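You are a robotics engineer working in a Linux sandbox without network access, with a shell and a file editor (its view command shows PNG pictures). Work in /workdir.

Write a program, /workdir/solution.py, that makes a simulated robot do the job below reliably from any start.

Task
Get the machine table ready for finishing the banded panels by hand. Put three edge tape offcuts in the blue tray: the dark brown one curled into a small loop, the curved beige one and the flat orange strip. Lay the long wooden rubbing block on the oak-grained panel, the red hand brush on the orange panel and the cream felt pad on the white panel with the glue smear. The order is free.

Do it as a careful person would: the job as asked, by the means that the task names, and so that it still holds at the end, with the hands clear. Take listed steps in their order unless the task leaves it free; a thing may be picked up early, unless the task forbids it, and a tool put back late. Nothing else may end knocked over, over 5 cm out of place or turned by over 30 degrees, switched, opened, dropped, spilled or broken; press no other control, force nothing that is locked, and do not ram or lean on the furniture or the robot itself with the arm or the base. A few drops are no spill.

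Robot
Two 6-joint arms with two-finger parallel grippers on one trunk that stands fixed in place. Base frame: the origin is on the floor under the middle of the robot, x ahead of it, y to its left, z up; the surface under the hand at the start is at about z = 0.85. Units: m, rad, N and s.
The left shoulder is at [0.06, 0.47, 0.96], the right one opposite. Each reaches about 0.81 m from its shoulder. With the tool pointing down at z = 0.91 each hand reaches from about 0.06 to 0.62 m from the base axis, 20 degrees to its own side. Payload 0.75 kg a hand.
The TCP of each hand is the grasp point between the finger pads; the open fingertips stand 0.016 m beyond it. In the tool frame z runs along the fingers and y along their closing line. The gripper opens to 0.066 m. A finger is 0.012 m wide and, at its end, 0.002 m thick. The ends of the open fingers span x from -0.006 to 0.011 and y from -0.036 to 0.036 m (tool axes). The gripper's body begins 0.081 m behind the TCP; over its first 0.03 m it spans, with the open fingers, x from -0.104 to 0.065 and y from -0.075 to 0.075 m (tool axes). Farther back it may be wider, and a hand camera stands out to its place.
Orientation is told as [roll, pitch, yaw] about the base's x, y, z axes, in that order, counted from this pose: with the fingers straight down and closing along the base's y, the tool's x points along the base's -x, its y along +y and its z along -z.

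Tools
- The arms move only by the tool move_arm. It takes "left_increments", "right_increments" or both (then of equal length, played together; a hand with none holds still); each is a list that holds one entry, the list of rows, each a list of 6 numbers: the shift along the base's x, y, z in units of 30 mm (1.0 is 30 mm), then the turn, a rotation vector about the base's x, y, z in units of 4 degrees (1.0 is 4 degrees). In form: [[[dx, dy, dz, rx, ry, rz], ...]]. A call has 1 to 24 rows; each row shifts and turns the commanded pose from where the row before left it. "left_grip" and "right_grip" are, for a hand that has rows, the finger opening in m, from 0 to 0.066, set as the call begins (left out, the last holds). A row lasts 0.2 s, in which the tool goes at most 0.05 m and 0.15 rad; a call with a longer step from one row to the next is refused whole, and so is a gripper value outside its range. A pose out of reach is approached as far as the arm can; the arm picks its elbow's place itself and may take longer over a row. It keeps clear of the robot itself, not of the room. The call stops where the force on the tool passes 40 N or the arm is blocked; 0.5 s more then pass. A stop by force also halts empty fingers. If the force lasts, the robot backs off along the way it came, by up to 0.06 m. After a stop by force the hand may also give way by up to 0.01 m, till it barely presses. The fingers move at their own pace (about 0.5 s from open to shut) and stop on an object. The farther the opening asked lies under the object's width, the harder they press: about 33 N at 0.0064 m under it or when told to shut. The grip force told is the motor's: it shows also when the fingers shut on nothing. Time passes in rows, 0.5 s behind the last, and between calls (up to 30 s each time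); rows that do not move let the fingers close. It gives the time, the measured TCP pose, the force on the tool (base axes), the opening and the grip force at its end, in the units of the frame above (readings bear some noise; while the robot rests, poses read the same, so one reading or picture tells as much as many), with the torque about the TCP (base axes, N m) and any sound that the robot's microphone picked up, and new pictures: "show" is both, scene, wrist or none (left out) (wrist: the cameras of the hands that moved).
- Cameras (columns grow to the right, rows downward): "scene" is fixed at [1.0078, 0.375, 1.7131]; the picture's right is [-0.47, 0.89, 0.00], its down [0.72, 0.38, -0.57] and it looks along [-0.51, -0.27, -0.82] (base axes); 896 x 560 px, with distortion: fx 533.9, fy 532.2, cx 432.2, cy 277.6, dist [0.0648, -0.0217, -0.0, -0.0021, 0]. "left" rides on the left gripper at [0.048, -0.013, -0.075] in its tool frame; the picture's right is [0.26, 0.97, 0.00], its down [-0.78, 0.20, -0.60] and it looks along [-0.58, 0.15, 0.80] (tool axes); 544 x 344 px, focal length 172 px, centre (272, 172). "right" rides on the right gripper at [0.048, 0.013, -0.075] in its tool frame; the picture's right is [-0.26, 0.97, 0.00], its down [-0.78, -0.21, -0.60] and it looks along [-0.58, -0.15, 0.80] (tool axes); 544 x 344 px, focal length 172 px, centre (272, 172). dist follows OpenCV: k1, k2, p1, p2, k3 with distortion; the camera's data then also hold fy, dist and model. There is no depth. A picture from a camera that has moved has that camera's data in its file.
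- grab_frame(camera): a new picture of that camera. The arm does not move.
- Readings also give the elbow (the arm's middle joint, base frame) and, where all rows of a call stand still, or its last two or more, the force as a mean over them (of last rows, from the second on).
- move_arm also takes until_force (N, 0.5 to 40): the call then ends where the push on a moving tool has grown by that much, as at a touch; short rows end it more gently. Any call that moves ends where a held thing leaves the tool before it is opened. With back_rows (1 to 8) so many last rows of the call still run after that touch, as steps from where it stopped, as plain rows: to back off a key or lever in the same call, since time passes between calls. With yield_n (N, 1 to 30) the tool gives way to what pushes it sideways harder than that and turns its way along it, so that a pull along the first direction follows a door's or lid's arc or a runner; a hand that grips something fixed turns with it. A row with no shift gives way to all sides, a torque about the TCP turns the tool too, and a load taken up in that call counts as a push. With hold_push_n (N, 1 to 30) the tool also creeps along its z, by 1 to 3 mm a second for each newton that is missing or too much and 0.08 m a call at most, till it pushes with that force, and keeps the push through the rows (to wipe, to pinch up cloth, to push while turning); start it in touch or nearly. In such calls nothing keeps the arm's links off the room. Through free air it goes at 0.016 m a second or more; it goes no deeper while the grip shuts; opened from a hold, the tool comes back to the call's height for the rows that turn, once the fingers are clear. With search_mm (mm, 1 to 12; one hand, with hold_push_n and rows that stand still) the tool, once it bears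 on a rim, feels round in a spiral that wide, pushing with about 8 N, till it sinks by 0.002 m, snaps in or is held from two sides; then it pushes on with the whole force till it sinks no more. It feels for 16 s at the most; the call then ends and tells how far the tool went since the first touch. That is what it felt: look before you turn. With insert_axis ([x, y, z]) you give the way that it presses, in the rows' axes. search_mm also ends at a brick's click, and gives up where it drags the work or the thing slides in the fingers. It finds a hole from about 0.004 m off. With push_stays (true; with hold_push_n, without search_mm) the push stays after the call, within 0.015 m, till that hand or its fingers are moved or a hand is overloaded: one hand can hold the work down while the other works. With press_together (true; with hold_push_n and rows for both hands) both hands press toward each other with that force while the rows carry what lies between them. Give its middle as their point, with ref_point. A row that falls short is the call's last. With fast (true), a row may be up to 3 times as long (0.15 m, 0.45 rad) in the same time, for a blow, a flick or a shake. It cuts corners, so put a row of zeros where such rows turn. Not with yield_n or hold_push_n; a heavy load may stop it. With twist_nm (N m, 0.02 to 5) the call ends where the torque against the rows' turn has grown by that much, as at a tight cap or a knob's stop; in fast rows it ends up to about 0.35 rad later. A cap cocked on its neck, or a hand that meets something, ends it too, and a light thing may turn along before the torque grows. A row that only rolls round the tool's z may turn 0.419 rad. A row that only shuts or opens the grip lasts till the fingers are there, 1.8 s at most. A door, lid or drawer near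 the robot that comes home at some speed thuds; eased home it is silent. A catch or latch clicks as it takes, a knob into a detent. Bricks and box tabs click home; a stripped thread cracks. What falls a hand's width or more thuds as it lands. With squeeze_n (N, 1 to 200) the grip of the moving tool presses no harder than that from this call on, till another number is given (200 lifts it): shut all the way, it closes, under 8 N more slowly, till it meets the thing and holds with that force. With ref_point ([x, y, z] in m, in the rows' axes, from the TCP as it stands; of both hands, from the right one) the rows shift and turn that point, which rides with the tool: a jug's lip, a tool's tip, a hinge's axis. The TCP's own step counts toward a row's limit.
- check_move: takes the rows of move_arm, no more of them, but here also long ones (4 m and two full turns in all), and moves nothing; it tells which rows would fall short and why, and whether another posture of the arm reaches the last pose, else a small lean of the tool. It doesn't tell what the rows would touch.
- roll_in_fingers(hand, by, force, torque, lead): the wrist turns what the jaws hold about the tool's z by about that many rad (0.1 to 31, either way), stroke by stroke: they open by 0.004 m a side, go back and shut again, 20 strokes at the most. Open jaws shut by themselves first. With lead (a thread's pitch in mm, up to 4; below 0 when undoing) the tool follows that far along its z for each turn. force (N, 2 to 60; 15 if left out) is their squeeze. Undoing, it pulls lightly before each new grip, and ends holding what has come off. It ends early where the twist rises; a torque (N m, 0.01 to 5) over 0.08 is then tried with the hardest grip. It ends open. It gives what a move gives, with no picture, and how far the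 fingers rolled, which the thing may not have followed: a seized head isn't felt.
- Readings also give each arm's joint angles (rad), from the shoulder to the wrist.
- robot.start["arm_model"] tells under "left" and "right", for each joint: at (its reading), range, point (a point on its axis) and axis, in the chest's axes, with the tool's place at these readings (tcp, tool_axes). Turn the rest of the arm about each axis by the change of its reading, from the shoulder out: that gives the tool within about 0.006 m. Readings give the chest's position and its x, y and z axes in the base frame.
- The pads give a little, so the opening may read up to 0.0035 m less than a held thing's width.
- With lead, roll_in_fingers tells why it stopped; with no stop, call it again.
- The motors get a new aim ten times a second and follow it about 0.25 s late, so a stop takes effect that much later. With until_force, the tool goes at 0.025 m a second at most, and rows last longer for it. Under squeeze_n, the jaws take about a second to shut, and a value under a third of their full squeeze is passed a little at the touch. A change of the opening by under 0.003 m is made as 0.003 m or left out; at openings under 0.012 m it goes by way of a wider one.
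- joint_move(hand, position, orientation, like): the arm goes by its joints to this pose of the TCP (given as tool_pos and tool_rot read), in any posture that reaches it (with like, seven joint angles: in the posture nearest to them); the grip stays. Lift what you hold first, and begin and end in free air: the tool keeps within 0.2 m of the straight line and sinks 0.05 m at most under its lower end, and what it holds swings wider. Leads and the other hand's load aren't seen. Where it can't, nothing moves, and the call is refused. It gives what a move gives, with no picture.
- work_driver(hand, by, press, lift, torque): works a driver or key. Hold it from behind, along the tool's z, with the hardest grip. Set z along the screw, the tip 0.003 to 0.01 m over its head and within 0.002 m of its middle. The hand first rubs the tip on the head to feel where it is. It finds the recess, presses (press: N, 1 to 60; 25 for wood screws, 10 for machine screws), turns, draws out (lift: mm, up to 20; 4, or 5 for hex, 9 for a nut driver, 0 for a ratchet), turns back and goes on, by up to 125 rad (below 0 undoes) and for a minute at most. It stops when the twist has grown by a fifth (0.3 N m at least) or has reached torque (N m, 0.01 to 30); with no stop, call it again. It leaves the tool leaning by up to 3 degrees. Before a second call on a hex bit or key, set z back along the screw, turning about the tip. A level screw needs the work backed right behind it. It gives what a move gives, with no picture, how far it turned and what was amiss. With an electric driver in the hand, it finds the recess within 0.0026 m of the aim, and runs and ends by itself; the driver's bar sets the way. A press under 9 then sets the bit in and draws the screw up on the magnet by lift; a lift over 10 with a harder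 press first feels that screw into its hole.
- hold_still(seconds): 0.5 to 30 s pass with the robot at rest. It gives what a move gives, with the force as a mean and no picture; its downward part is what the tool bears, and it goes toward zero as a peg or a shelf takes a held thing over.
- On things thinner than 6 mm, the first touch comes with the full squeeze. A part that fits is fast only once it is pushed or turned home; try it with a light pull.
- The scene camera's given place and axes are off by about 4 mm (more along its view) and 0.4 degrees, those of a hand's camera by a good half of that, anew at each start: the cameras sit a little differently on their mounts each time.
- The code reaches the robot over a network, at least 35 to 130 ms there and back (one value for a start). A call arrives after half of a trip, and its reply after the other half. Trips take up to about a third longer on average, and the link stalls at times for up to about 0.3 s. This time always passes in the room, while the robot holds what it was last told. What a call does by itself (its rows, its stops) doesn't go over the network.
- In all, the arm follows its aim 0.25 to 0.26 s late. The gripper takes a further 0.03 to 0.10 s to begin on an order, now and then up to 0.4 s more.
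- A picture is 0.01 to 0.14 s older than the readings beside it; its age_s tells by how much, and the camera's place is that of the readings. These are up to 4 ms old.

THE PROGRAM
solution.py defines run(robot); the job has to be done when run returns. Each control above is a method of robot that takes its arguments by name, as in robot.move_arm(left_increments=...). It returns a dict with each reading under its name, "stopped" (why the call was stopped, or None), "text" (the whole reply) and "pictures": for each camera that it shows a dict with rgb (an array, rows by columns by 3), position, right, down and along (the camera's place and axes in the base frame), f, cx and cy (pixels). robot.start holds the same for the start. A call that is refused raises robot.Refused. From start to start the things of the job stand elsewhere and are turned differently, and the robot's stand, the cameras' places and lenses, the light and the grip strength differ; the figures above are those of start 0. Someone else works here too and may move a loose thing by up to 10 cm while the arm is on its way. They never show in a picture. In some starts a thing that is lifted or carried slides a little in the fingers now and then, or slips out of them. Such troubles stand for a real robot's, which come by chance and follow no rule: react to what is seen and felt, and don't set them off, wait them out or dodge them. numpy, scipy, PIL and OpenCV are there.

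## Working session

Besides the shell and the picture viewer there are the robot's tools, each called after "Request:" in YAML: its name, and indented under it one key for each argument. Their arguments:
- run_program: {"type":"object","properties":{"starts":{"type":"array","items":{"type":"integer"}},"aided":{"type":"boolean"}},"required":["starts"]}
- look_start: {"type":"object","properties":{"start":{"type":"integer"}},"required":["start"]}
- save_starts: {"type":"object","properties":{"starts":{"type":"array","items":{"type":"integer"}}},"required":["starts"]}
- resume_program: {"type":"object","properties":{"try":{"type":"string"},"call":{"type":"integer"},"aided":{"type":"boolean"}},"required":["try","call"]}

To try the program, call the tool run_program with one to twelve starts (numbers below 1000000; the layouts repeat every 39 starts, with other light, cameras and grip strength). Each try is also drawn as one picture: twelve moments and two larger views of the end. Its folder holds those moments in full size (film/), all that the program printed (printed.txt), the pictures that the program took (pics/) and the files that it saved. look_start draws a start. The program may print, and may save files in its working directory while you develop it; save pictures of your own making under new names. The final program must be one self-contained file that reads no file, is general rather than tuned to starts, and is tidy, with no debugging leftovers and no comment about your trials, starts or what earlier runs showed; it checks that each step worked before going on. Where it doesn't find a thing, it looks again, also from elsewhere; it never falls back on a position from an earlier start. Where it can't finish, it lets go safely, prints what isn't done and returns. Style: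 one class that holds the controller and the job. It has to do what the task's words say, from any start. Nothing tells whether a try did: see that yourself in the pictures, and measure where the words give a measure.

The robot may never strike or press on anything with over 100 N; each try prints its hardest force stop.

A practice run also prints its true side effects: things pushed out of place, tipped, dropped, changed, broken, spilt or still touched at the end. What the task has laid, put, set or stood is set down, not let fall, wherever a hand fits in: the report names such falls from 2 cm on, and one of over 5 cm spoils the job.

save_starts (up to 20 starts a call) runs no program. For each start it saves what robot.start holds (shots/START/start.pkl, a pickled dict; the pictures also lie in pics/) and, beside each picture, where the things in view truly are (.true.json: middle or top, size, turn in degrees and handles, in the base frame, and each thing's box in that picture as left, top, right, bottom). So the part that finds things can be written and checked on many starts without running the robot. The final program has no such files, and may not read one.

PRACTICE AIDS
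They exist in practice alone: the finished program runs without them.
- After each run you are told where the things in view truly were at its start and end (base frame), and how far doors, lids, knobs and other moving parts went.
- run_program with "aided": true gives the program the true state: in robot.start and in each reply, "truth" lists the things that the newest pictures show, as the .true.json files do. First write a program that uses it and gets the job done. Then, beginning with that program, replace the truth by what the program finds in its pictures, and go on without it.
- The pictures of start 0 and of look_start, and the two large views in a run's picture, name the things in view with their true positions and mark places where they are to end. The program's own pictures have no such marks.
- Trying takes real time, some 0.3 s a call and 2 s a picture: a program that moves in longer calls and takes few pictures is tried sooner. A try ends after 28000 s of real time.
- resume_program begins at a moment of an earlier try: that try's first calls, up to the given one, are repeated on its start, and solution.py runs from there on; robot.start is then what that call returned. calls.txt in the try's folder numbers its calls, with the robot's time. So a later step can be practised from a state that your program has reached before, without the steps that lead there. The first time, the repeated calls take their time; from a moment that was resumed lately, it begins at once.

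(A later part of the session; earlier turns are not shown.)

View /workdir/view/end043.png

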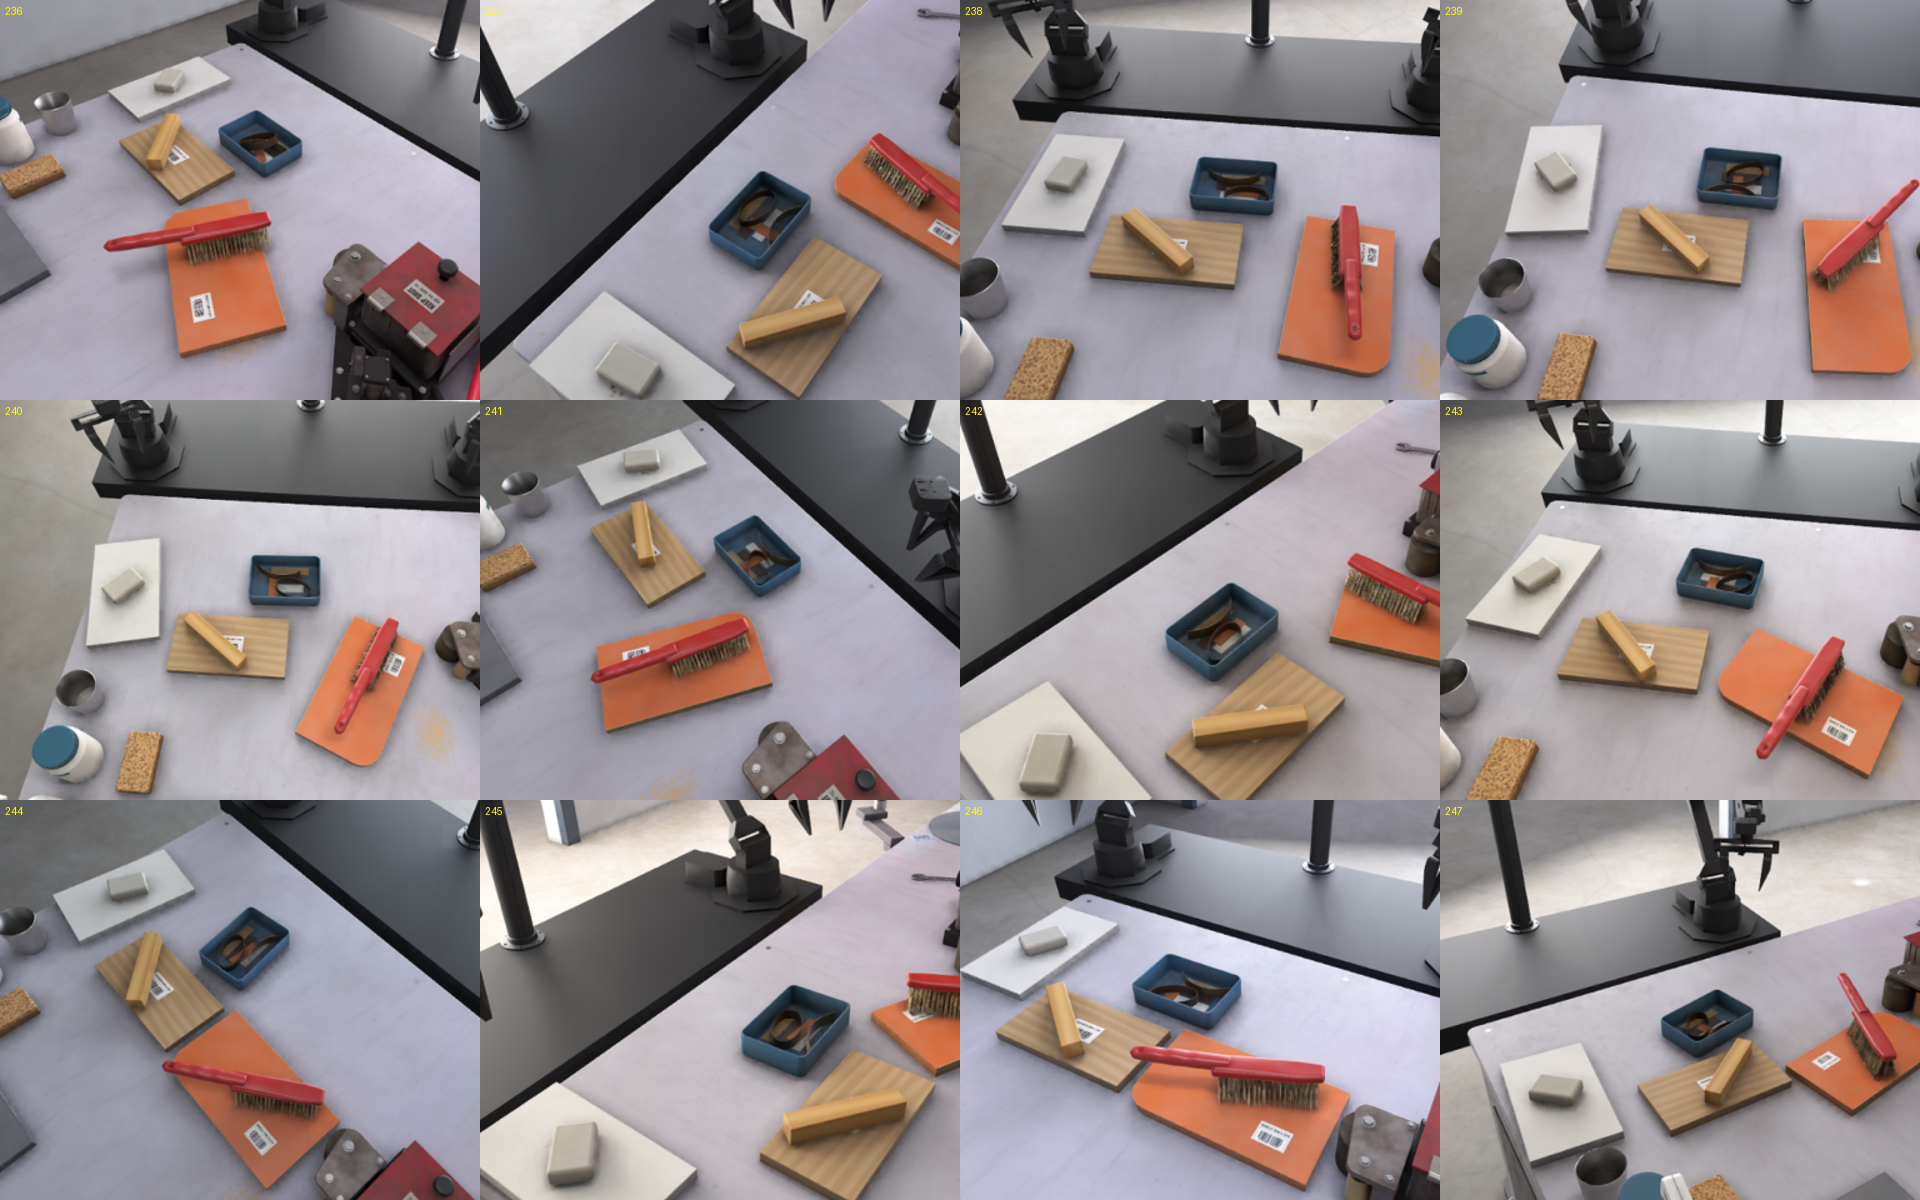

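Request:
run_program:
  starts: [248,249,250,251,252,253,254,255,256,257,258,259]

```text
start 248: the program ran to its end; ended at 302 s after 189 calls; force stops 0; side effects: none; picture: runs/044_start248/film.png
truly, at the start (base frame, m): curled dark offcut middle [0.392, 0.379, 0.859], turned 165.0 degrees; blue offcut tray middle [0.478, 0.219, 0.872], turned 81.0 degrees; curled tape offcut middle [0.309, 0.247, 0.861], turned 27.0 degrees; wooden rubbing block middle [0.385, -0.016, 0.866], turned 175.0 degrees; oak drawer panel middle [0.641, 0.11, 0.859], turned 90.0 degrees; hand brush middle [0.374, 0.53, 0.889], turned -22.0 degrees; orange shelf panel middle [0.754, 0.427, 0.859], turned 25.0 degrees; hard felt pad middle [0.3, 0.099, 0.862], turned 159.0 degrees; white door panel middle [0.466, -0.155, 0.859], turned -176.0 degrees; tape offcut middle [0.5, 0.001, 0.85], turned 96.0 degrees; tape offcut middle [0.441, 0.238, 0.854], turned 81.0 degrees; tape offcut middle [0.464, 0.222, 0.854], turned 81.0 degrees; tape offcut middle [0.492, 0.226, 0.854], turned 81.0 degrees; tool drawer middle [0.362, 0.003, 0.677], slid to 0.0 (shut 0.0, open 0.34); part label middle [0.641, 0.11, 0.868], turned 90.0 degrees
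truly, at the end (base frame, m): curled dark offcut middle [0.461, 0.184, 0.864], turned 129.0 degrees; blue offcut tray middle [0.478, 0.219, 0.872], turned 81.0 degrees; curled tape offcut middle [0.512, 0.229, 0.866], turned 69.0 degrees; wooden rubbing block middle [0.642, 0.129, 0.884], turned 127.0 degrees; oak drawer panel middle [0.641, 0.11, 0.859], turned 90.0 degrees; hand brush middle [0.752, 0.424, 0.907], turned -178.0 degrees; orange shelf panel middle [0.754, 0.427, 0.859], turned 25.0 degrees; hard felt pad middle [0.419, -0.135, 0.88], turned 125.0 degrees; white door panel middle [0.466, -0.155, 0.859], turned -176.0 degrees; tape offcut middle [0.49, 0.213, 0.855], turned 5.0 degrees; tape offcut middle [0.441, 0.238, 0.854], turned 81.0 degrees; tape offcut middle [0.464, 0.222, 0.854], turned 81.0 degrees; tape offcut middle [0.492, 0.226, 0.854], turned 81.0 degrees; spares drawer middle [0.362, 0.463, 0.677], slid to 0.0 (shut 0.0, open 0.34); pressure roller middle [0.63, 0.608, 0.884], turned to 0.0 degrees (shut 0.0, open 360.0)
truly, parts that move: tool drawer slides from 0 (shut) to 340 (open) mm: 0 at the start, 0 to 0 on the way, 0 at the end; spares drawer slides from 0 (shut) to 340 (open) mm: 0 at the start, 0 to 0 on the way, 0 at the end; pressure roller turns from 0 (shut) to 360 (open) degrees: 0 at the start, 0 to 0 on the way, 0 at the end; glue roller turns from 0 (shut) to 360 (open) degrees: 0 at the start, 0 to 0 on the way, 0 at the end; glue pot lid turns from 0 (shut) to 105 (open) degrees: -0 at the start, -0 to -0 on the way, -0 at the end
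Done: all six things are seen in their places.

start 249: the program ran to its end; ended at 312 s after 193 calls; force stops 0; side effects: none; picture: runs/044_start249/film.png
truly, at the start (base frame, m): curled dark offcut middle [0.385, 0.199, 0.859], turned -173.0 degrees; blue offcut tray middle [0.47, -0.038, 0.872], turned 90.0 degrees; curled tape offcut middle [0.315, -0.03, 0.861], turned -36.0 degrees; wooden rubbing block middle [0.418, -0.258, 0.866], turned 9.0 degrees; oak drawer panel middle [0.64, -0.138, 0.859], turned 90.0 degrees; hand brush middle [0.461, 0.403, 0.889], turned -72.0 degrees; orange shelf panel middle [0.732, 0.227, 0.859], turned -20.0 degrees; hard felt pad middle [0.325, -0.166, 0.862], turned -103.0 degrees; white door panel middle [0.48, -0.388, 0.859], turned 0.0 degrees; tape offcut middle [0.503, -0.179, 0.85], turned 51.0 degrees; tape offcut middle [0.431, -0.025, 0.854], turned 90.0 degrees; tape offcut middle [0.456, -0.037, 0.854], turned 90.0 degrees; tape offcut middle [0.483, -0.029, 0.854], turned 90.0 degrees; part label middle [0.64, -0.138, 0.868], turned 90.0 degrees; tool drawer middle [0.412, -0.197, 0.677], slid to 0.0 (shut 0.0, open 0.34)
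truly, at the end (base frame, m): curled dark offcut middle [0.493, -0.004, 0.864], turned 108.0 degrees; blue offcut tray middle [0.47, -0.037, 0.872], turned 90.0 degrees; curled tape offcut middle [0.442, -0.051, 0.867], turned -95.0 degrees; wooden rubbing block middle [0.642, -0.157, 0.884], turned 52.0 degrees; oak drawer panel middle [0.64, -0.138, 0.859], turned 90.0 degrees; hand brush middle [0.737, 0.226, 0.907], turned 168.0 degrees; orange shelf panel middle [0.732, 0.227, 0.859], turned -20.0 degrees; hard felt pad middle [0.48, -0.389, 0.88], turned -142.0 degrees; white door panel middle [0.48, -0.388, 0.859], turned 0.0 degrees; tape offcut middle [0.482, -0.073, 0.855], turned -1.0 degrees; glue pot lid middle [0.67, 0.54, 0.976], turned to -0.0 degrees (shut 0.0, open 105.0); pressure roller middle [0.68, 0.408, 0.884], turned to 0.0 degrees (shut 0.0, open 360.0); spares drawer middle [0.412, 0.263, 0.677], slid to 0.0 (shut 0.0, open 0.34)
truly, parts that move: tool drawer slides from 0 (shut) to 340 (open) mm: 0 at the start, 0 to 0 on the way, 0 at the end; glue pot lid turns from 0 (shut) to 105 (open) degrees: -0 at the start, -0 to -0 on the way, -0 at the end; pressure roller turns from 0 (shut) to 360 (open) degrees: 0 at the start, 0 to 0 on the way, 0 at the end; spares drawer slides from 0 (shut) to 340 (open) mm: 0 at the start, 0 to 0 on the way, 0 at the end; glue roller turns from 0 (shut) to 360 (open) degrees: 0 at the start, 0 to 0 on the way, 0 at the end
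Trying again: the brush has shifted in the fingers.
Done: all six things are seen in their places.

start 250: the program ran to its end; ended at 351 s after 201 calls; force stops 0; side effects: none; picture: runs/044_start250/film.png
truly, at the start (base frame, m): curled dark offcut middle [0.285, 0.018, 0.859], turned 107.0 degrees; blue offcut tray middle [0.532, 0.005, 0.872], turned -106.0 degrees; curled tape offcut middle [0.344, -0.105, 0.861], turned 13.0 degrees; wooden rubbing block middle [0.413, -0.274, 0.866], turned -178.0 degrees; oak drawer panel middle [0.696, -0.19, 0.859], turned 90.0 degrees; hand brush middle [0.487, 0.283, 0.889], turned -75.0 degrees; orange shelf panel middle [0.727, 0.13, 0.859], turned -86.0 degrees; hard felt pad middle [0.333, -0.189, 0.862], turned -12.0 degrees; white door panel middle [0.428, -0.466, 0.859], turned 2.0 degrees; tape offcut middle [0.514, -0.212, 0.85], turned 4.0 degrees; tape offcut middle [0.517, 0.0, 0.854], turned -106.0 degrees; tape offcut middle [0.545, 0.0, 0.854], turned -106.0 degrees; tape offcut middle [0.566, -0.018, 0.854], turned -106.0 degrees; spares drawer middle [0.362, 0.163, 0.677], slid to 0.0 (shut 0.0, open 0.34); tool drawer middle [0.362, -0.297, 0.677], slid to 0.0 (shut 0.0, open 0.34); part label middle [0.696, -0.19, 0.868], turned 90.0 degrees
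truly, at the end (base frame, m): curled dark offcut middle [0.538, 0.033, 0.877], turned 169.0 degrees; blue offcut tray middle [0.529, 0.006, 0.872], turned -106.0 degrees; curled tape offcut middle [0.547, -0.013, 0.867], turned 35.0 degrees; wooden rubbing block middle [0.698, -0.209, 0.884], turned -135.0 degrees; oak drawer panel middle [0.696, -0.19, 0.859], turned 90.0 degrees; hand brush middle [0.671, 0.219, 0.907], turned -33.0 degrees; orange shelf panel middle [0.727, 0.13, 0.859], turned -86.0 degrees; hard felt pad middle [0.428, -0.466, 0.88], turned -50.0 degrees; white door panel middle [0.428, -0.466, 0.859], turned 2.0 degrees; tape offcut middle [0.541, 0.0, 0.855], turned 54.0 degrees; glue pot lid middle [0.62, 0.44, 0.976], turned to -0.0 degrees (shut 0.0, open 105.0); ring spanner middle [0.433, 0.673, 0.854], turned -155.0 degrees; pressure roller middle [0.63, 0.308, 0.884], turned to 0.0 degrees (shut 0.0, open 360.0); tool drawer middle [0.362, -0.297, 0.677], slid to 0.0 (shut 0.0, open 0.34); main switch middle [0.223, 0.5, 0.655], turned to 60.0 degrees (shut 0.0, open 60.0); green tie film roll middle [0.491, 0.75, 0.886], turned 0.0 degrees
truly, parts that move: spares drawer slides from 0 (shut) to 340 (open) mm: 0 at the start, 0 to 0 on the way, 0 at the end; tool drawer slides from 0 (shut) to 340 (open) mm: 0 at the start, 0 to 0 on the way, 0 at the end; glue pot lid turns from 0 (shut) to 105 (open) degrees: -0 at the start, -0 to -0 on the way, -0 at the end; pressure roller turns from 0 (shut) to 360 (open) degrees: 0 at the start, 0 to 0 on the way, 0 at the end; glue roller turns from 0 (shut) to 360 (open) degrees: 0 at the start, 0 to 0 on the way, 0 at the end; main switch turns from 0 (shut) to 60 (open) degrees: 60 at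 the start, 60 to 60 on the way, 60 at the end
Done: all six things are seen in their places.

start 251: the program ran to its end; ended at 346 s after 198 calls; force stops 0; side effects: none; picture: runs/044_start251/film.png
truly, at the start (base frame, m): curled dark offcut middle [0.328, 0.142, 0.859], turned 158.0 degrees; blue offcut tray middle [0.509, -0.058, 0.872], turned -83.0 degrees; curled tape offcut middle [0.355, -0.022, 0.861], turned -51.0 degrees; wooden rubbing block middle [0.505, -0.243, 0.866], turned -165.0 degrees; oak drawer panel middle [0.684, -0.14, 0.859], turned 90.0 degrees; hand brush middle [0.395, 0.266, 0.889], turned 21.0 degrees; orange shelf panel middle [0.729, 0.195, 0.859], turned 152.0 degrees; hard felt pad middle [0.332, -0.2, 0.862], turned 93.0 degrees; white door panel middle [0.593, -0.415, 0.859], turned 177.0 degrees; tape offcut middle [0.517, -0.174, 0.85], turned 14.0 degrees; tape offcut middle [0.498, -0.069, 0.854], turned -83.0 degrees; tape offcut middle [0.523, -0.057, 0.854], turned -83.0 degrees; tape offcut middle [0.549, -0.066, 0.854], turned -83.0 degrees; part label middle [0.684, -0.14, 0.868], turned 90.0 degrees; spares drawer middle [0.412, 0.213, 0.677], slid to 0.0 (shut 0.0, open 0.34)
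truly, at the end (base frame, m): curled dark offcut middle [0.529, -0.011, 0.864], turned 114.0 degrees; blue offcut tray middle [0.508, -0.048, 0.872], turned -83.0 degrees; curled tape offcut middle [0.481, -0.058, 0.866], turned -87.0 degrees; wooden rubbing block middle [0.685, -0.18, 0.884], turned -135.0 degrees; oak drawer panel middle [0.684, -0.14, 0.859], turned 90.0 degrees; hand brush middle [0.735, 0.195, 0.907], turned 152.0 degrees; orange shelf panel middle [0.729, 0.195, 0.859], turned 152.0 degrees; hard felt pad middle [0.594, -0.407, 0.88], turned 12.0 degrees; white door panel middle [0.593, -0.415, 0.859], turned 177.0 degrees; tape offcut middle [0.532, -0.068, 0.855], turned 9.0 degrees; glue pot lid middle [0.67, 0.49, 0.976], turned to -0.0 degrees (shut 0.0, open 105.0); pressure roller middle [0.68, 0.358, 0.884], turned to 0.0 degrees (shut 0.0, open 360.0); ring spanner middle [0.483, 0.723, 0.854], turned -155.0 degrees; tool drawer middle [0.412, -0.247, 0.677], slid to 0.0 (shut 0.0, open 0.34); main switch middle [0.273, 0.55, 0.655], turned to 60.0 degrees (shut 0.0, open 60.0); shelf label middle [0.677, 0.268, 0.868], turned 152.0 degrees
truly, parts that move: spares drawer slides from 0 (shut) to 340 (open) mm: 0 at the start, 0 to 0 on the way, 0 at the end; glue pot lid turns from 0 (shut) to 105 (open) degrees: -0 at the start, -0 to -0 on the way, -0 at the end; pressure roller turns from 0 (shut) to 360 (open) degrees: 0 at the start, 0 to 0 on the way, 0 at the end; main switch turns from 0 (shut) to 60 (open) degrees: 60 at the start, 60 to 60 on the way, 60 at the end; tool drawer slides from 0 (shut) to 340 (open) mm: 0 at the start, 0 to 0 on the way, 0 at the end; glue roller turns from 0 (shut) to 360 (open) degrees: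 0 at the start, 0 to 0 on the way, 0 at the end
Trying again: the block has moved.
Done: all six things are seen in their places.

start 252: the program ran to its end; ended at 288 s after 179 calls; force stops 0; side effects: none; picture: runs/044_start252/film.png
truly, at the start (base frame, m): curled dark offcut middle [0.311, 0.193, 0.859], turned 2.0 degrees; blue offcut tray middle [0.389, 0.01, 0.872], turned 90.0 degrees; curled tape offcut middle [0.293, 0.067, 0.861], turned -95.0 degrees; wooden rubbing block middle [0.327, -0.218, 0.866], turned 9.0 degrees; oak drawer panel middle [0.559, -0.09, 0.859], turned 90.0 degrees; hand brush middle [0.294, 0.378, 0.889], turned -80.0 degrees; orange shelf panel middle [0.538, 0.23, 0.859], turned 6.0 degrees; hard felt pad middle [0.306, -0.127, 0.862], turned 165.0 degrees; white door panel middle [0.415, -0.363, 0.859], turned 172.0 degrees; tape offcut middle [0.439, -0.151, 0.85], turned 172.0 degrees; tape offcut middle [0.35, 0.023, 0.854], turned 90.0 degrees; tape offcut middle [0.375, 0.011, 0.854], turned 90.0 degrees; tape offcut middle [0.402, 0.019, 0.854], turned 90.0 degrees; part label middle [0.559, -0.09, 0.868], turned 90.0 degrees; tool drawer middle [0.362, -0.197, 0.677], slid to 0.0 (shut 0.0, open 0.34); shelf label middle [0.622, 0.199, 0.868], turned 6.0 degrees
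truly, at the end (base frame, m): curled dark offcut middle [0.412, 0.045, 0.864], turned 76.0 degrees; blue offcut tray middle [0.389, 0.01, 0.872], turned 90.0 degrees; curled tape offcut middle [0.364, 0.019, 0.867], turned -98.0 degrees; wooden rubbing block middle [0.558, -0.121, 0.884], turned 52.0 degrees; oak drawer panel middle [0.559, -0.09, 0.859], turned 90.0 degrees; hand brush middle [0.547, 0.238, 0.907], turned -173.0 degrees; orange shelf panel middle [0.538, 0.23, 0.859], turned 6.0 degrees; hard felt pad middle [0.418, -0.354, 0.88], turned -173.0 degrees; white door panel middle [0.415, -0.363, 0.859], turned 172.0 degrees; tape offcut middle [0.409, -0.009, 0.855], turned -177.0 degrees; glue pot lid middle [0.62, 0.54, 0.976], turned to -0.0 degrees (shut 0.0, open 105.0); pressure roller middle [0.63, 0.408, 0.884], turned to 0.0 degrees (shut 0.0, open 360.0); spares drawer middle [0.362, 0.263, 0.677], slid to 0.0 (shut 0.0, open 0.34); glue roller middle [0.686, 0.422, 0.884], turned to 0.0 degrees (shut 0.0, open 360.0); shelf label middle [0.622, 0.199, 0.868], turned 6.0 degrees; tape offcut middle [0.349, 0.023, 0.854], turned 91.0 degrees
truly, parts that move: tool drawer slides from 0 (shut) to 340 (open) mm: 0 at the start, 0 to 0 on the way, 0 at the end; glue pot lid turns from 0 (shut) to 105 (open) degrees: -0 at the start, -0 to -0 on the way, -0 at the end; pressure roller turns from 0 (shut) to 360 (open) degrees: 0 at the start, 0 to 0 on the way, 0 at the end; spares drawer slides from 0 (shut) to 340 (open) mm: 0 at the start, 0 to 0 on the way, 0 at the end; glue roller turns from 0 (shut) to 360 (open) degrees: 0 at the start, 0 to 0 on the way, 0 at the end
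Done: all six things are seen in their places.

start 253: the program ran to its end; ended at 333 s after 204 calls; force stops 0; side effects: none; picture: runs/044_start253/film.png
truly, at the start (base frame, m): curled dark offcut middle [0.291, 0.166, 0.859], turned 95.0 degrees; blue offcut tray middle [0.385, 0.01, 0.872], turned 90.0 degrees; curled tape offcut middle [0.259, 0.038, 0.861], turned -112.0 degrees; wooden rubbing block middle [0.339, -0.228, 0.866], turned 177.0 degrees; oak drawer panel middle [0.555, -0.09, 0.859], turned 90.0 degrees; hand brush middle [0.359, 0.364, 0.889], turned -119.0 degrees; orange shelf panel middle [0.634, 0.256, 0.859], turned -152.0 degrees; hard felt pad middle [0.261, -0.137, 0.862], turned 26.0 degrees; white door panel middle [0.41, -0.368, 0.859], turned 3.0 degrees; tape offcut middle [0.428, -0.155, 0.85], turned -147.0 degrees; tape offcut middle [0.346, 0.023, 0.854], turned 90.0 degrees; tape offcut middle [0.371, 0.011, 0.854], turned 90.0 degrees; tape offcut middle [0.398, 0.019, 0.854], turned 90.0 degrees; part label middle [0.555, -0.09, 0.868], turned 90.0 degrees; shelf label middle [0.545, 0.253, 0.868], turned -152.0 degrees; tool drawer middle [0.362, -0.197, 0.677], slid to 0.0 (shut 0.0, open 0.34)
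truly, at the end (base frame, m): curled dark offcut middle [0.409, 0.035, 0.864], turned 83.0 degrees; blue offcut tray middle [0.385, 0.01, 0.872], turned 90.0 degrees; curled tape offcut middle [0.344, 0.021, 0.866], turned -101.0 degrees; wooden rubbing block middle [0.556, -0.095, 0.885], turned -120.0 degrees; oak drawer panel middle [0.555, -0.09, 0.859], turned 90.0 degrees; hand brush middle [0.64, 0.253, 0.907], turned -174.0 degrees; orange shelf panel middle [0.634, 0.256, 0.859], turned -152.0 degrees; hard felt pad middle [0.41, -0.367, 0.88], turned -19.0 degrees; white door panel middle [0.41, -0.368, 0.859], turned 3.0 degrees; tape offcut middle [0.401, -0.006, 0.855], turned -179.0 degrees; shelf label middle [0.545, 0.253, 0.868], turned -152.0 degrees; glue pot lid middle [0.62, 0.54, 0.976], turned to -0.0 degrees (shut 0.0, open 105.0); pressure roller middle [0.63, 0.408, 0.884], turned to 0.0 degrees (shut 0.0, open 360.0); spares drawer middle [0.362, 0.263, 0.677], slid to 0.0 (shut 0.0, open 0.34); glue roller middle [0.686, 0.422, 0.884], turned to 0.0 degrees (shut 0.0, open 360.0); tape offcut middle [0.346, 0.023, 0.854], turned 90.0 degrees
truly, parts that move: tool drawer slides from 0 (shut) to 340 (open) mm: 0 at the start, 0 to 0 on the way, 0 at the end; glue pot lid turns from 0 (shut) to 105 (open) degrees: -0 at the start, -0 to -0 on the way, -0 at the end; pressure roller turns from 0 (shut) to 360 (open) degrees: 0 at the start, 0 to 0 on the way, 0 at the end; spares drawer slides from 0 (shut) to 340 (open) mm: 0 at the start, 0 to 0 on the way, 0 at the end; glue roller turns from 0 (shut) to 360 (open) degrees: 0 at the start, 0 to 0 on the way, 0 at the end
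Trying again: the loop is not where it was seen.
Done: all six things are seen in their places.

start 254: the program ran to its end; ended at 292 s after 179 calls; force stops 0; side effects: none; picture: runs/044_start254/film.png
truly, at the start (base frame, m): curled dark offcut middle [0.322, 0.101, 0.859], turned -112.0 degrees; blue offcut tray middle [0.459, -0.032, 0.872], turned -2.0 degrees; curled tape offcut middle [0.28, -0.036, 0.861], turned 56.0 degrees; wooden rubbing block middle [0.458, -0.242, 0.866], turned -14.0 degrees; oak drawer panel middle [0.659, -0.14, 0.859], turned 90.0 degrees; hand brush middle [0.364, 0.264, 0.889], turned 19.0 degrees; orange shelf panel middle [0.683, 0.212, 0.859], turned -2.0 degrees; hard felt pad middle [0.294, -0.211, 0.862], turned -62.0 degrees; white door panel middle [0.502, -0.415, 0.859], turned -168.0 degrees; tape offcut middle [0.446, -0.173, 0.85], turned -171.0 degrees; tape offcut middle [0.468, -0.045, 0.854], turned -2.0 degrees; tape offcut middle [0.461, -0.018, 0.854], turned -2.0 degrees; tape offcut middle [0.473, 0.007, 0.854], turned -2.0 degrees; part label middle [0.659, -0.14, 0.868], turned 90.0 degrees; tool drawer middle [0.362, -0.247, 0.677], slid to 0.0 (shut 0.0, open 0.34); spares drawer middle [0.362, 0.213, 0.677], slid to 0.0 (shut 0.0, open 0.34)
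truly, at the end (base frame, m): curled dark offcut middle [0.451, -0.022, 0.865], turned -147.0 degrees; blue offcut tray middle [0.459, -0.032, 0.872], turned -2.0 degrees; curled tape offcut middle [0.462, -0.073, 0.865], turned -14.0 degrees; wooden rubbing block middle [0.659, -0.17, 0.884], turned 52.0 degrees; oak drawer panel middle [0.659, -0.14, 0.859], turned 90.0 degrees; hand brush middle [0.681, 0.219, 0.907], turned 155.0 degrees; orange shelf panel middle [0.683, 0.212, 0.859], turned -2.0 degrees; hard felt pad middle [0.501, -0.414, 0.88], turned -48.0 degrees; white door panel middle [0.502, -0.415, 0.859], turned -168.0 degrees; tape offcut middle [0.481, -0.018, 0.855], turned -173.0 degrees; glue pot lid middle [0.62, 0.49, 0.976], turned to -0.0 degrees (shut 0.0, open 105.0); pressure roller middle [0.63, 0.358, 0.884], turned to 0.0 degrees (shut 0.0, open 360.0); ring spanner middle [0.433, 0.723, 0.854], turned -155.0 degrees; glue roller middle [0.686, 0.372, 0.884], turned to 0.0 degrees (shut 0.0, open 360.0); tool drawer middle [0.362, -0.247, 0.677], slid to 0.0 (shut 0.0, open 0.34); spares drawer middle [0.362, 0.213, 0.677], slid to 0.0 (shut 0.0, open 0.34)
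truly, parts that move: tool drawer slides from 0 (shut) to 340 (open) mm: 0 at the start, 0 to 0 on the way, 0 at the end; spares drawer slides from 0 (shut) to 340 (open) mm: 0 at the start, 0 to 0 on the way, 0 at the end; glue pot lid turns from 0 (shut) to 105 (open) degrees: -0 at the start, -0 to -0 on the way, -0 at the end; pressure roller turns from 0 (shut) to 360 (open) degrees: 0 at the start, 0 to 0 on the way, 0 at the end; glue roller turns from 0 (shut) to 360 (open) degrees: 0 at the start, 0 to 0 on the way, 0 at the end; main switch turns from 0 (shut) to 60 (open) degrees: 60 at the start, 60 to 60 on the way, 60 at the end
Done: all six things are seen in their places.

start 255: the program ran to its end; ended at 298 s after 184 calls; force stops 0; side effects: none; picture: runs/044_start255/film.png
truly, at the start (base frame, m): curled dark offcut middle [0.368, 0.185, 0.859], turned -24.0 degrees; blue offcut tray middle [0.472, -0.04, 0.872], turned 90.0 degrees; curled tape offcut middle [0.303, -0.064, 0.861], turned -133.0 degrees; wooden rubbing block middle [0.388, -0.232, 0.866], turned 172.0 degrees; oak drawer panel middle [0.642, -0.14, 0.859], turned 90.0 degrees; hand brush middle [0.503, 0.304, 0.889], turned -75.0 degrees; orange shelf panel middle [0.765, 0.188, 0.859], turned 6.0 degrees; hard felt pad middle [0.342, -0.16, 0.862], turned 0.0 degrees; white door panel middle [0.519, -0.399, 0.859], turned 14.0 degrees; tape offcut middle [0.476, -0.17, 0.85], turned 14.0 degrees; tape offcut middle [0.433, -0.027, 0.854], turned 90.0 degrees; tape offcut middle [0.458, -0.039, 0.854], turned 90.0 degrees; tape offcut middle [0.485, -0.031, 0.854], turned 90.0 degrees; part label middle [0.642, -0.14, 0.868], turned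 90.0 degrees; tool drawer middle [0.362, -0.247, 0.677], slid to 0.0 (shut 0.0, open 0.34)
truly, at the end (base frame, m): curled dark offcut middle [0.484, -0.027, 0.865], turned -60.0 degrees; blue offcut tray middle [0.472, -0.04, 0.872], turned 90.0 degrees; curled tape offcut middle [0.434, -0.046, 0.866], turned -95.0 degrees; wooden rubbing block middle [0.634, -0.181, 0.884], turned 60.0 degrees; oak drawer panel middle [0.642, -0.14, 0.859], turned 90.0 degrees; hand brush middle [0.66, 0.21, 0.907], turned -40.0 degrees; orange shelf panel middle [0.765, 0.188, 0.859], turned 6.0 degrees; hard felt pad middle [0.519, -0.399, 0.88], turned -39.0 degrees; white door panel middle [0.519, -0.399, 0.859], turned 14.0 degrees; tape offcut middle [0.488, -0.056, 0.855], turned 0.0 degrees; glue pot lid middle [0.62, 0.49, 0.976], turned to -0.0 degrees (shut 0.0, open 105.0); pressure roller middle [0.63, 0.358, 0.884], turned to 0.0 degrees (shut 0.0, open 360.0); ring spanner middle [0.433, 0.723, 0.854], turned -155.0 degrees; tool drawer middle [0.362, -0.247, 0.677], slid to 0.0 (shut 0.0, open 0.34); glue roller middle [0.686, 0.372, 0.884], turned to 0.0 degrees (shut 0.0, open 360.0); spares drawer middle [0.362, 0.213, 0.677], slid to 0.0 (shut 0.0, open 0.34)
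truly, parts that move: tool drawer slides from 0 (shut) to 340 (open) mm: 0 at the start, 0 to 0 on the way, 0 at the end; glue pot lid turns from 0 (shut) to 105 (open) degrees: -0 at the start, -0 to -0 on the way, -0 at the end; pressure roller turns from 0 (shut) to 360 (open) degrees: 0 at the start, 0 to 0 on the way, 0 at the end; glue roller turns from 0 (shut) to 360 (open) degrees: 0 at the start, 0 to 0 on the way, 0 at the end; spares drawer slides from 0 (shut) to 340 (open) mm: 0 at the start, 0 to 0 on the way, 0 at the end
Done: all six things are seen in their places.

start 256: the program ran to its end; ended at 329 s after 194 calls; force stops 0; side effects: none; picture: runs/044_start256/film.png
truly, at the start (base frame, m): curled dark offcut middle [0.413, 0.227, 0.859], turned -82.0 degrees; blue offcut tray middle [0.47, 0.01, 0.872], turned 90.0 degrees; curled tape offcut middle [0.31, 0.102, 0.861], turned 69.0 degrees; wooden rubbing block middle [0.43, -0.21, 0.866], turned 0.0 degrees; oak drawer panel middle [0.64, -0.09, 0.859], turned 90.0 degrees; hand brush middle [0.503, 0.394, 0.889], turned -88.0 degrees; orange shelf panel middle [0.75, 0.23, 0.859], turned -146.0 degrees; hard felt pad middle [0.342, -0.121, 0.862], turned -179.0 degrees; white door panel middle [0.48, -0.34, 0.859], turned 0.0 degrees; tape offcut middle [0.502, -0.112, 0.85], turned -154.0 degrees; tape offcut middle [0.431, 0.023, 0.854], turned 90.0 degrees; tape offcut middle [0.456, 0.011, 0.854], turned 90.0 degrees; tape offcut middle [0.483, 0.019, 0.854], turned 90.0 degrees; part label middle [0.64, -0.09, 0.868], turned 90.0 degrees; tool drawer middle [0.412, -0.147, 0.677], slid to 0.0 (shut 0.0, open 0.34)
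truly, at the end (base frame, m): curled dark offcut middle [0.488, -0.014, 0.865], turned -76.0 degrees; blue offcut tray middle [0.47, 0.01, 0.872], turned 90.0 degrees; curled tape offcut middle [0.435, 0.025, 0.866], turned -100.0 degrees; wooden rubbing block middle [0.64, -0.12, 0.884], turned 54.0 degrees; oak drawer panel middle [0.64, -0.09, 0.859], turned 90.0 degrees; hand brush middle [0.74, 0.222, 0.907], turned -174.0 degrees; orange shelf panel middle [0.75, 0.23, 0.859], turned -146.0 degrees; hard felt pad middle [0.479, -0.339, 0.88], turned 150.0 degrees; white door panel middle [0.48, -0.34, 0.859], turned 0.0 degrees; tape offcut middle [0.48, 0.001, 0.856], turned 61.0 degrees; spares drawer middle [0.412, 0.313, 0.677], slid to 0.0 (shut 0.0, open 0.34); glue pot lid middle [0.67, 0.59, 0.976], turned to -0.0 degrees (shut 0.0, open 105.0); pressure roller middle [0.68, 0.458, 0.884], turned to 0.0 degrees (shut 0.0, open 360.0); shelf label middle [0.661, 0.218, 0.868], turned -146.0 degrees
truly, parts that move: tool drawer slides from 0 (shut) to 340 (open) mm: 0 at the start, 0 to 0 on the way, 0 at the end; spares drawer slides from 0 (shut) to 340 (open) mm: 0 at the start, 0 to 0 on the way, 0 at the end; glue pot lid turns from 0 (shut) to 105 (open) degrees: -0 at the start, -0 to -0 on the way, -0 at the end; pressure roller turns from 0 (shut) to 360 (open) degrees: 0 at the start, 0 to 0 on the way, 0 at the end; glue roller turns from 0 (shut) to 360 (open) degrees: 0 at the start, 0 to 0 on the way, 0 at the end
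Done: all six things are seen in their places.

start 257: the program ran to its end; ended at 287 s after 176 calls; force stops 0; side effects: none; picture: runs/044_start257/film.png
truly, at the start (base frame, m): curled dark offcut middle [0.352, 0.058, 0.859], turned 26.0 degrees; blue offcut tray middle [0.49, -0.09, 0.872], turned 90.0 degrees; curled tape offcut middle [0.388, -0.06, 0.861], turned -87.0 degrees; wooden rubbing block middle [0.466, -0.305, 0.866], turned 7.0 degrees; oak drawer panel middle [0.66, -0.19, 0.859], turned 90.0 degrees; hand brush middle [0.377, 0.221, 0.889], turned -23.0 degrees; orange shelf panel middle [0.66, 0.11, 0.859], turned 90.0 degrees; hard felt pad middle [0.264, -0.105, 0.862], turned 64.0 degrees; white door panel middle [0.462, -0.434, 0.859], turned 177.0 degrees; tape offcut middle [0.441, -0.236, 0.85], turned -176.0 degrees; tape offcut middle [0.451, -0.077, 0.854], turned 90.0 degrees; tape offcut middle [0.476, -0.089, 0.854], turned 90.0 degrees; tape offcut middle [0.503, -0.081, 0.854], turned 90.0 degrees; spares drawer middle [0.362, 0.163, 0.677], slid to 0.0 (shut 0.0, open 0.34)
truly, at the end (base frame, m): curled dark offcut middle [0.527, -0.075, 0.865], turned 57.0 degrees; blue offcut tray middle [0.506, -0.095, 0.872], turned 86.0 degrees; curled tape offcut middle [0.464, -0.108, 0.866], turned -111.0 degrees; wooden rubbing block middle [0.66, -0.21, 0.884], turned 53.0 degrees; oak drawer panel middle [0.66, -0.19, 0.859], turned 90.0 degrees; hand brush middle [0.63, 0.18, 0.907], turned -53.0 degrees; orange shelf panel middle [0.66, 0.11, 0.859], turned 90.0 degrees; hard felt pad middle [0.464, -0.434, 0.88], turned 4.0 degrees; white door panel middle [0.462, -0.434, 0.859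], turned 177.0 degrees; tape offcut middle [0.522, -0.097, 0.855], turned 177.0 degrees; glue pot lid middle [0.62, 0.44, 0.976], turned to -0.0 degrees (shut 0.0, open 105.0); pressure roller middle [0.63, 0.308, 0.884], turned to 0.0 degrees (shut 0.0, open 360.0); tool drawer middle [0.362, -0.297, 0.677], slid to 0.0 (shut 0.0, open 0.34); tape offcut middle [0.466, -0.079, 0.854], turned 87.0 degrees; tape offcut middle [0.49, -0.092, 0.854], turned 87.0 degrees; main switch middle [0.223, 0.5, 0.655], turned to 60.0 degrees (shut 0.0, open 60.0)
truly, parts that move: spares drawer slides from 0 (shut) to 340 (open) mm: 0 at the start, 0 to 0 on the way, 0 at the end; glue pot lid turns from 0 (shut) to 105 (open) degrees: -0 at the start, -0 to -0 on the way, -0 at the end; pressure roller turns from 0 (shut) to 360 (open) degrees: 0 at the start, 0 to 0 on the way, 0 at the end; tool drawer slides from 0 (shut) to 340 (open) mm: 0 at the start, 0 to 0 on the way, 0 at the end; main switch turns from 0 (shut) to 60 (open) degrees: 60 at the start, 60 to 60 on the way, 60 at the end
Done: all six things are seen in their places.

start 258: the program ran to its end; ended at 321 s after 190 calls; force stops 0; side effects: none; picture: runs/044_start258/film.png
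truly, at the start (base frame, m): curled dark offcut middle [0.322, 0.192, 0.859], turned 165.0 degrees; blue offcut tray middle [0.42, -0.028, 0.872], turned 90.0 degrees; curled tape offcut middle [0.28, 0.037, 0.861], turned 102.0 degrees; wooden rubbing block middle [0.318, -0.217, 0.866], turned 174.0 degrees; oak drawer panel middle [0.59, -0.128, 0.859], turned 90.0 degrees; hand brush middle [0.452, 0.261, 0.889], turned 86.0 degrees; orange shelf panel middle [0.711, 0.17, 0.859], turned -156.0 degrees; hard felt pad middle [0.254, -0.125, 0.862], turned -108.0 degrees; white door panel middle [0.394, -0.38, 0.859], turned 2.0 degrees; tape offcut middle [0.33, -0.08, 0.85], turned 83.0 degrees; tape offcut middle [0.381, -0.015, 0.854], turned 90.0 degrees; tape offcut middle [0.406, -0.027, 0.854], turned 90.0 degrees; tape offcut middle [0.433, -0.019, 0.854], turned 90.0 degrees; part label middle [0.59, -0.128, 0.868], turned 90.0 degrees; tool drawer middle [0.362, -0.197, 0.677], slid to 0.0 (shut 0.0, open 0.34); shelf label middle [0.622, 0.175, 0.868], turned -156.0 degrees
truly, at the end (base frame, m): curled dark offcut middle [0.406, -0.013, 0.865], turned 106.0 degrees; blue offcut tray middle [0.425, -0.026, 0.872], turned 92.0 degrees; curled tape offcut middle [0.461, -0.035, 0.866], turned 80.0 degrees; wooden rubbing block middle [0.59, -0.149, 0.884], turned -128.0 degrees; oak drawer panel middle [0.59, -0.128, 0.859], turned 90.0 degrees; hand brush middle [0.706, 0.157, 0.907], turned 174.0 degrees; orange shelf panel middle [0.711, 0.17, 0.859], turned -156.0 degrees; hard felt pad middle [0.395, -0.379, 0.88], turned -155.0 degrees; white door panel middle [0.394, -0.38, 0.859], turned 2.0 degrees; tape offcut middle [0.434, -0.049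, 0.855], turned -178.0 degrees; glue pot lid middle [0.62, 0.54, 0.976], turned to -0.0 degrees (shut 0.0, open 105.0); pressure roller middle [0.63, 0.408, 0.884], turned to 0.0 degrees (shut 0.0, open 360.0); spares drawer middle [0.362, 0.263, 0.677], slid to 0.0 (shut 0.0, open 0.34); glue roller middle [0.686, 0.422, 0.884], turned to 0.0 degrees (shut 0.0, open 360.0); shelf label middle [0.622, 0.175, 0.868], turned -156.0 degrees
truly, parts that move: tool drawer slides from 0 (shut) to 340 (open) mm: 0 at the start, 0 to 0 on the way, 0 at the end; glue pot lid turns from 0 (shut) to 105 (open) degrees: -0 at the start, -0 to -0 on the way, -0 at the end; pressure roller turns from 0 (shut) to 360 (open) degrees: 0 at the start, 0 to 0 on the way, 0 at the end; spares drawer slides from 0 (shut) to 340 (open) mm: 0 at the start, 0 to 0 on the way, 0 at the end; glue roller turns from 0 (shut) to 360 (open) degrees: 0 at the start, 0 to 0 on the way, 0 at the end
Done: all six things are seen in their places.

start 259: the program ran to its end; ended at 286 s after 175 calls; force stops 0; side effects: none; picture: runs/044_start259/film.png
truly, at the start (base frame, m): curled dark offcut middle [0.482, 0.064, 0.859], turned 60.0 degrees; blue offcut tray middle [0.463, -0.099, 0.872], turned 173.0 degrees; curled tape offcut middle [0.29, -0.103, 0.861], turned -130.0 degrees; wooden rubbing block middle [0.342, -0.355, 0.866], turned 82.0 degrees; oak drawer panel middle [0.692, -0.19, 0.859], turned 90.0 degrees; hand brush middle [0.399, 0.216, 0.889], turned 6.0 degrees; orange shelf panel middle [0.729, 0.173, 0.859], turned -1.0 degrees; hard felt pad middle [0.432, -0.258, 0.862], turned 176.0 degrees; white door panel middle [0.583, -0.452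, 0.859], turned 166.0 degrees; tape offcut middle [0.557, -0.284, 0.85], turned -179.0 degrees; tape offcut middle [0.455, -0.085, 0.854], turned 173.0 degrees; tape offcut middle [0.46, -0.113, 0.854], turned 173.0 degrees; tape offcut middle [0.446, -0.136, 0.854], turned 173.0 degrees; spares drawer middle [0.362, 0.163, 0.677], slid to 0.0 (shut 0.0, open 0.34); tool drawer middle [0.362, -0.297, 0.677], slid to 0.0 (shut 0.0, open 0.34); part label middle [0.692, -0.19, 0.868], turned 90.0 degrees
truly, at the end (base frame, m): curled dark offcut middle [0.485, -0.115, 0.865], turned -20.0 degrees; blue offcut tray middle [0.463, -0.099, 0.872], turned 173.0 degrees; curled tape offcut middle [0.468, -0.057, 0.865], turned 162.0 degrees; wooden rubbing block middle [0.693, -0.189, 0.884], turned 53.0 degrees; oak drawer panel middle [0.692, -0.19, 0.859], turned 90.0 degrees; hand brush middle [0.642, 0.199, 0.907], turned -40.0 degrees; orange shelf panel middle [0.729, 0.173, 0.859], turned -1.0 degrees; hard felt pad middle [0.582, -0.45, 0.88], turned 150.0 degrees; white door panel middle [0.583, -0.452, 0.859], turned 166.0 degrees; tape offcut middle [0.465, -0.101, 0.855], turned 174.0 degrees; glue pot lid middle [0.62, 0.44, 0.976], turned to -0.0 degrees (shut 0.0, open 105.0); ring spanner middle [0.433, 0.673, 0.854], turned -155.0 degrees; tape offcut middle [0.446, -0.136, 0.854], turned 173.0 degrees; pressure roller middle [0.63, 0.308, 0.884], turned to 0.0 degrees (shut 0.0, open 360.0); tape offcut middle [0.46, -0.113, 0.854], turned 173.0 degrees; tape offcut middle [0.455, -0.086, 0.854], turned 174.0 degrees
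truly, parts that move: spares drawer slides from 0 (shut) to 340 (open) mm: 0 at the start, 0 to 0 on the way, 0 at the end; tool drawer slides from 0 (shut) to 340 (open) mm: 0 at the start, 0 to 0 on the way, 0 at the end; glue pot lid turns from 0 (shut) to 105 (open) degrees: -0 at the start, -0 to -0 on the way, -0 at the end; pressure roller turns from 0 (shut) to 360 (open) degrees: 0 at the start, 0 to 0 on the way, 0 at the end; glue roller turns from 0 (shut) to 360 (open) degrees: 0 at the start, 0 to 0 on the way, 0 at the end; wing screw turns from 0 (shut) to 180 (open) degrees: 0 at the start, 0 to 0 on the way, 0 at the end
Done: all six things are seen in their places.
```

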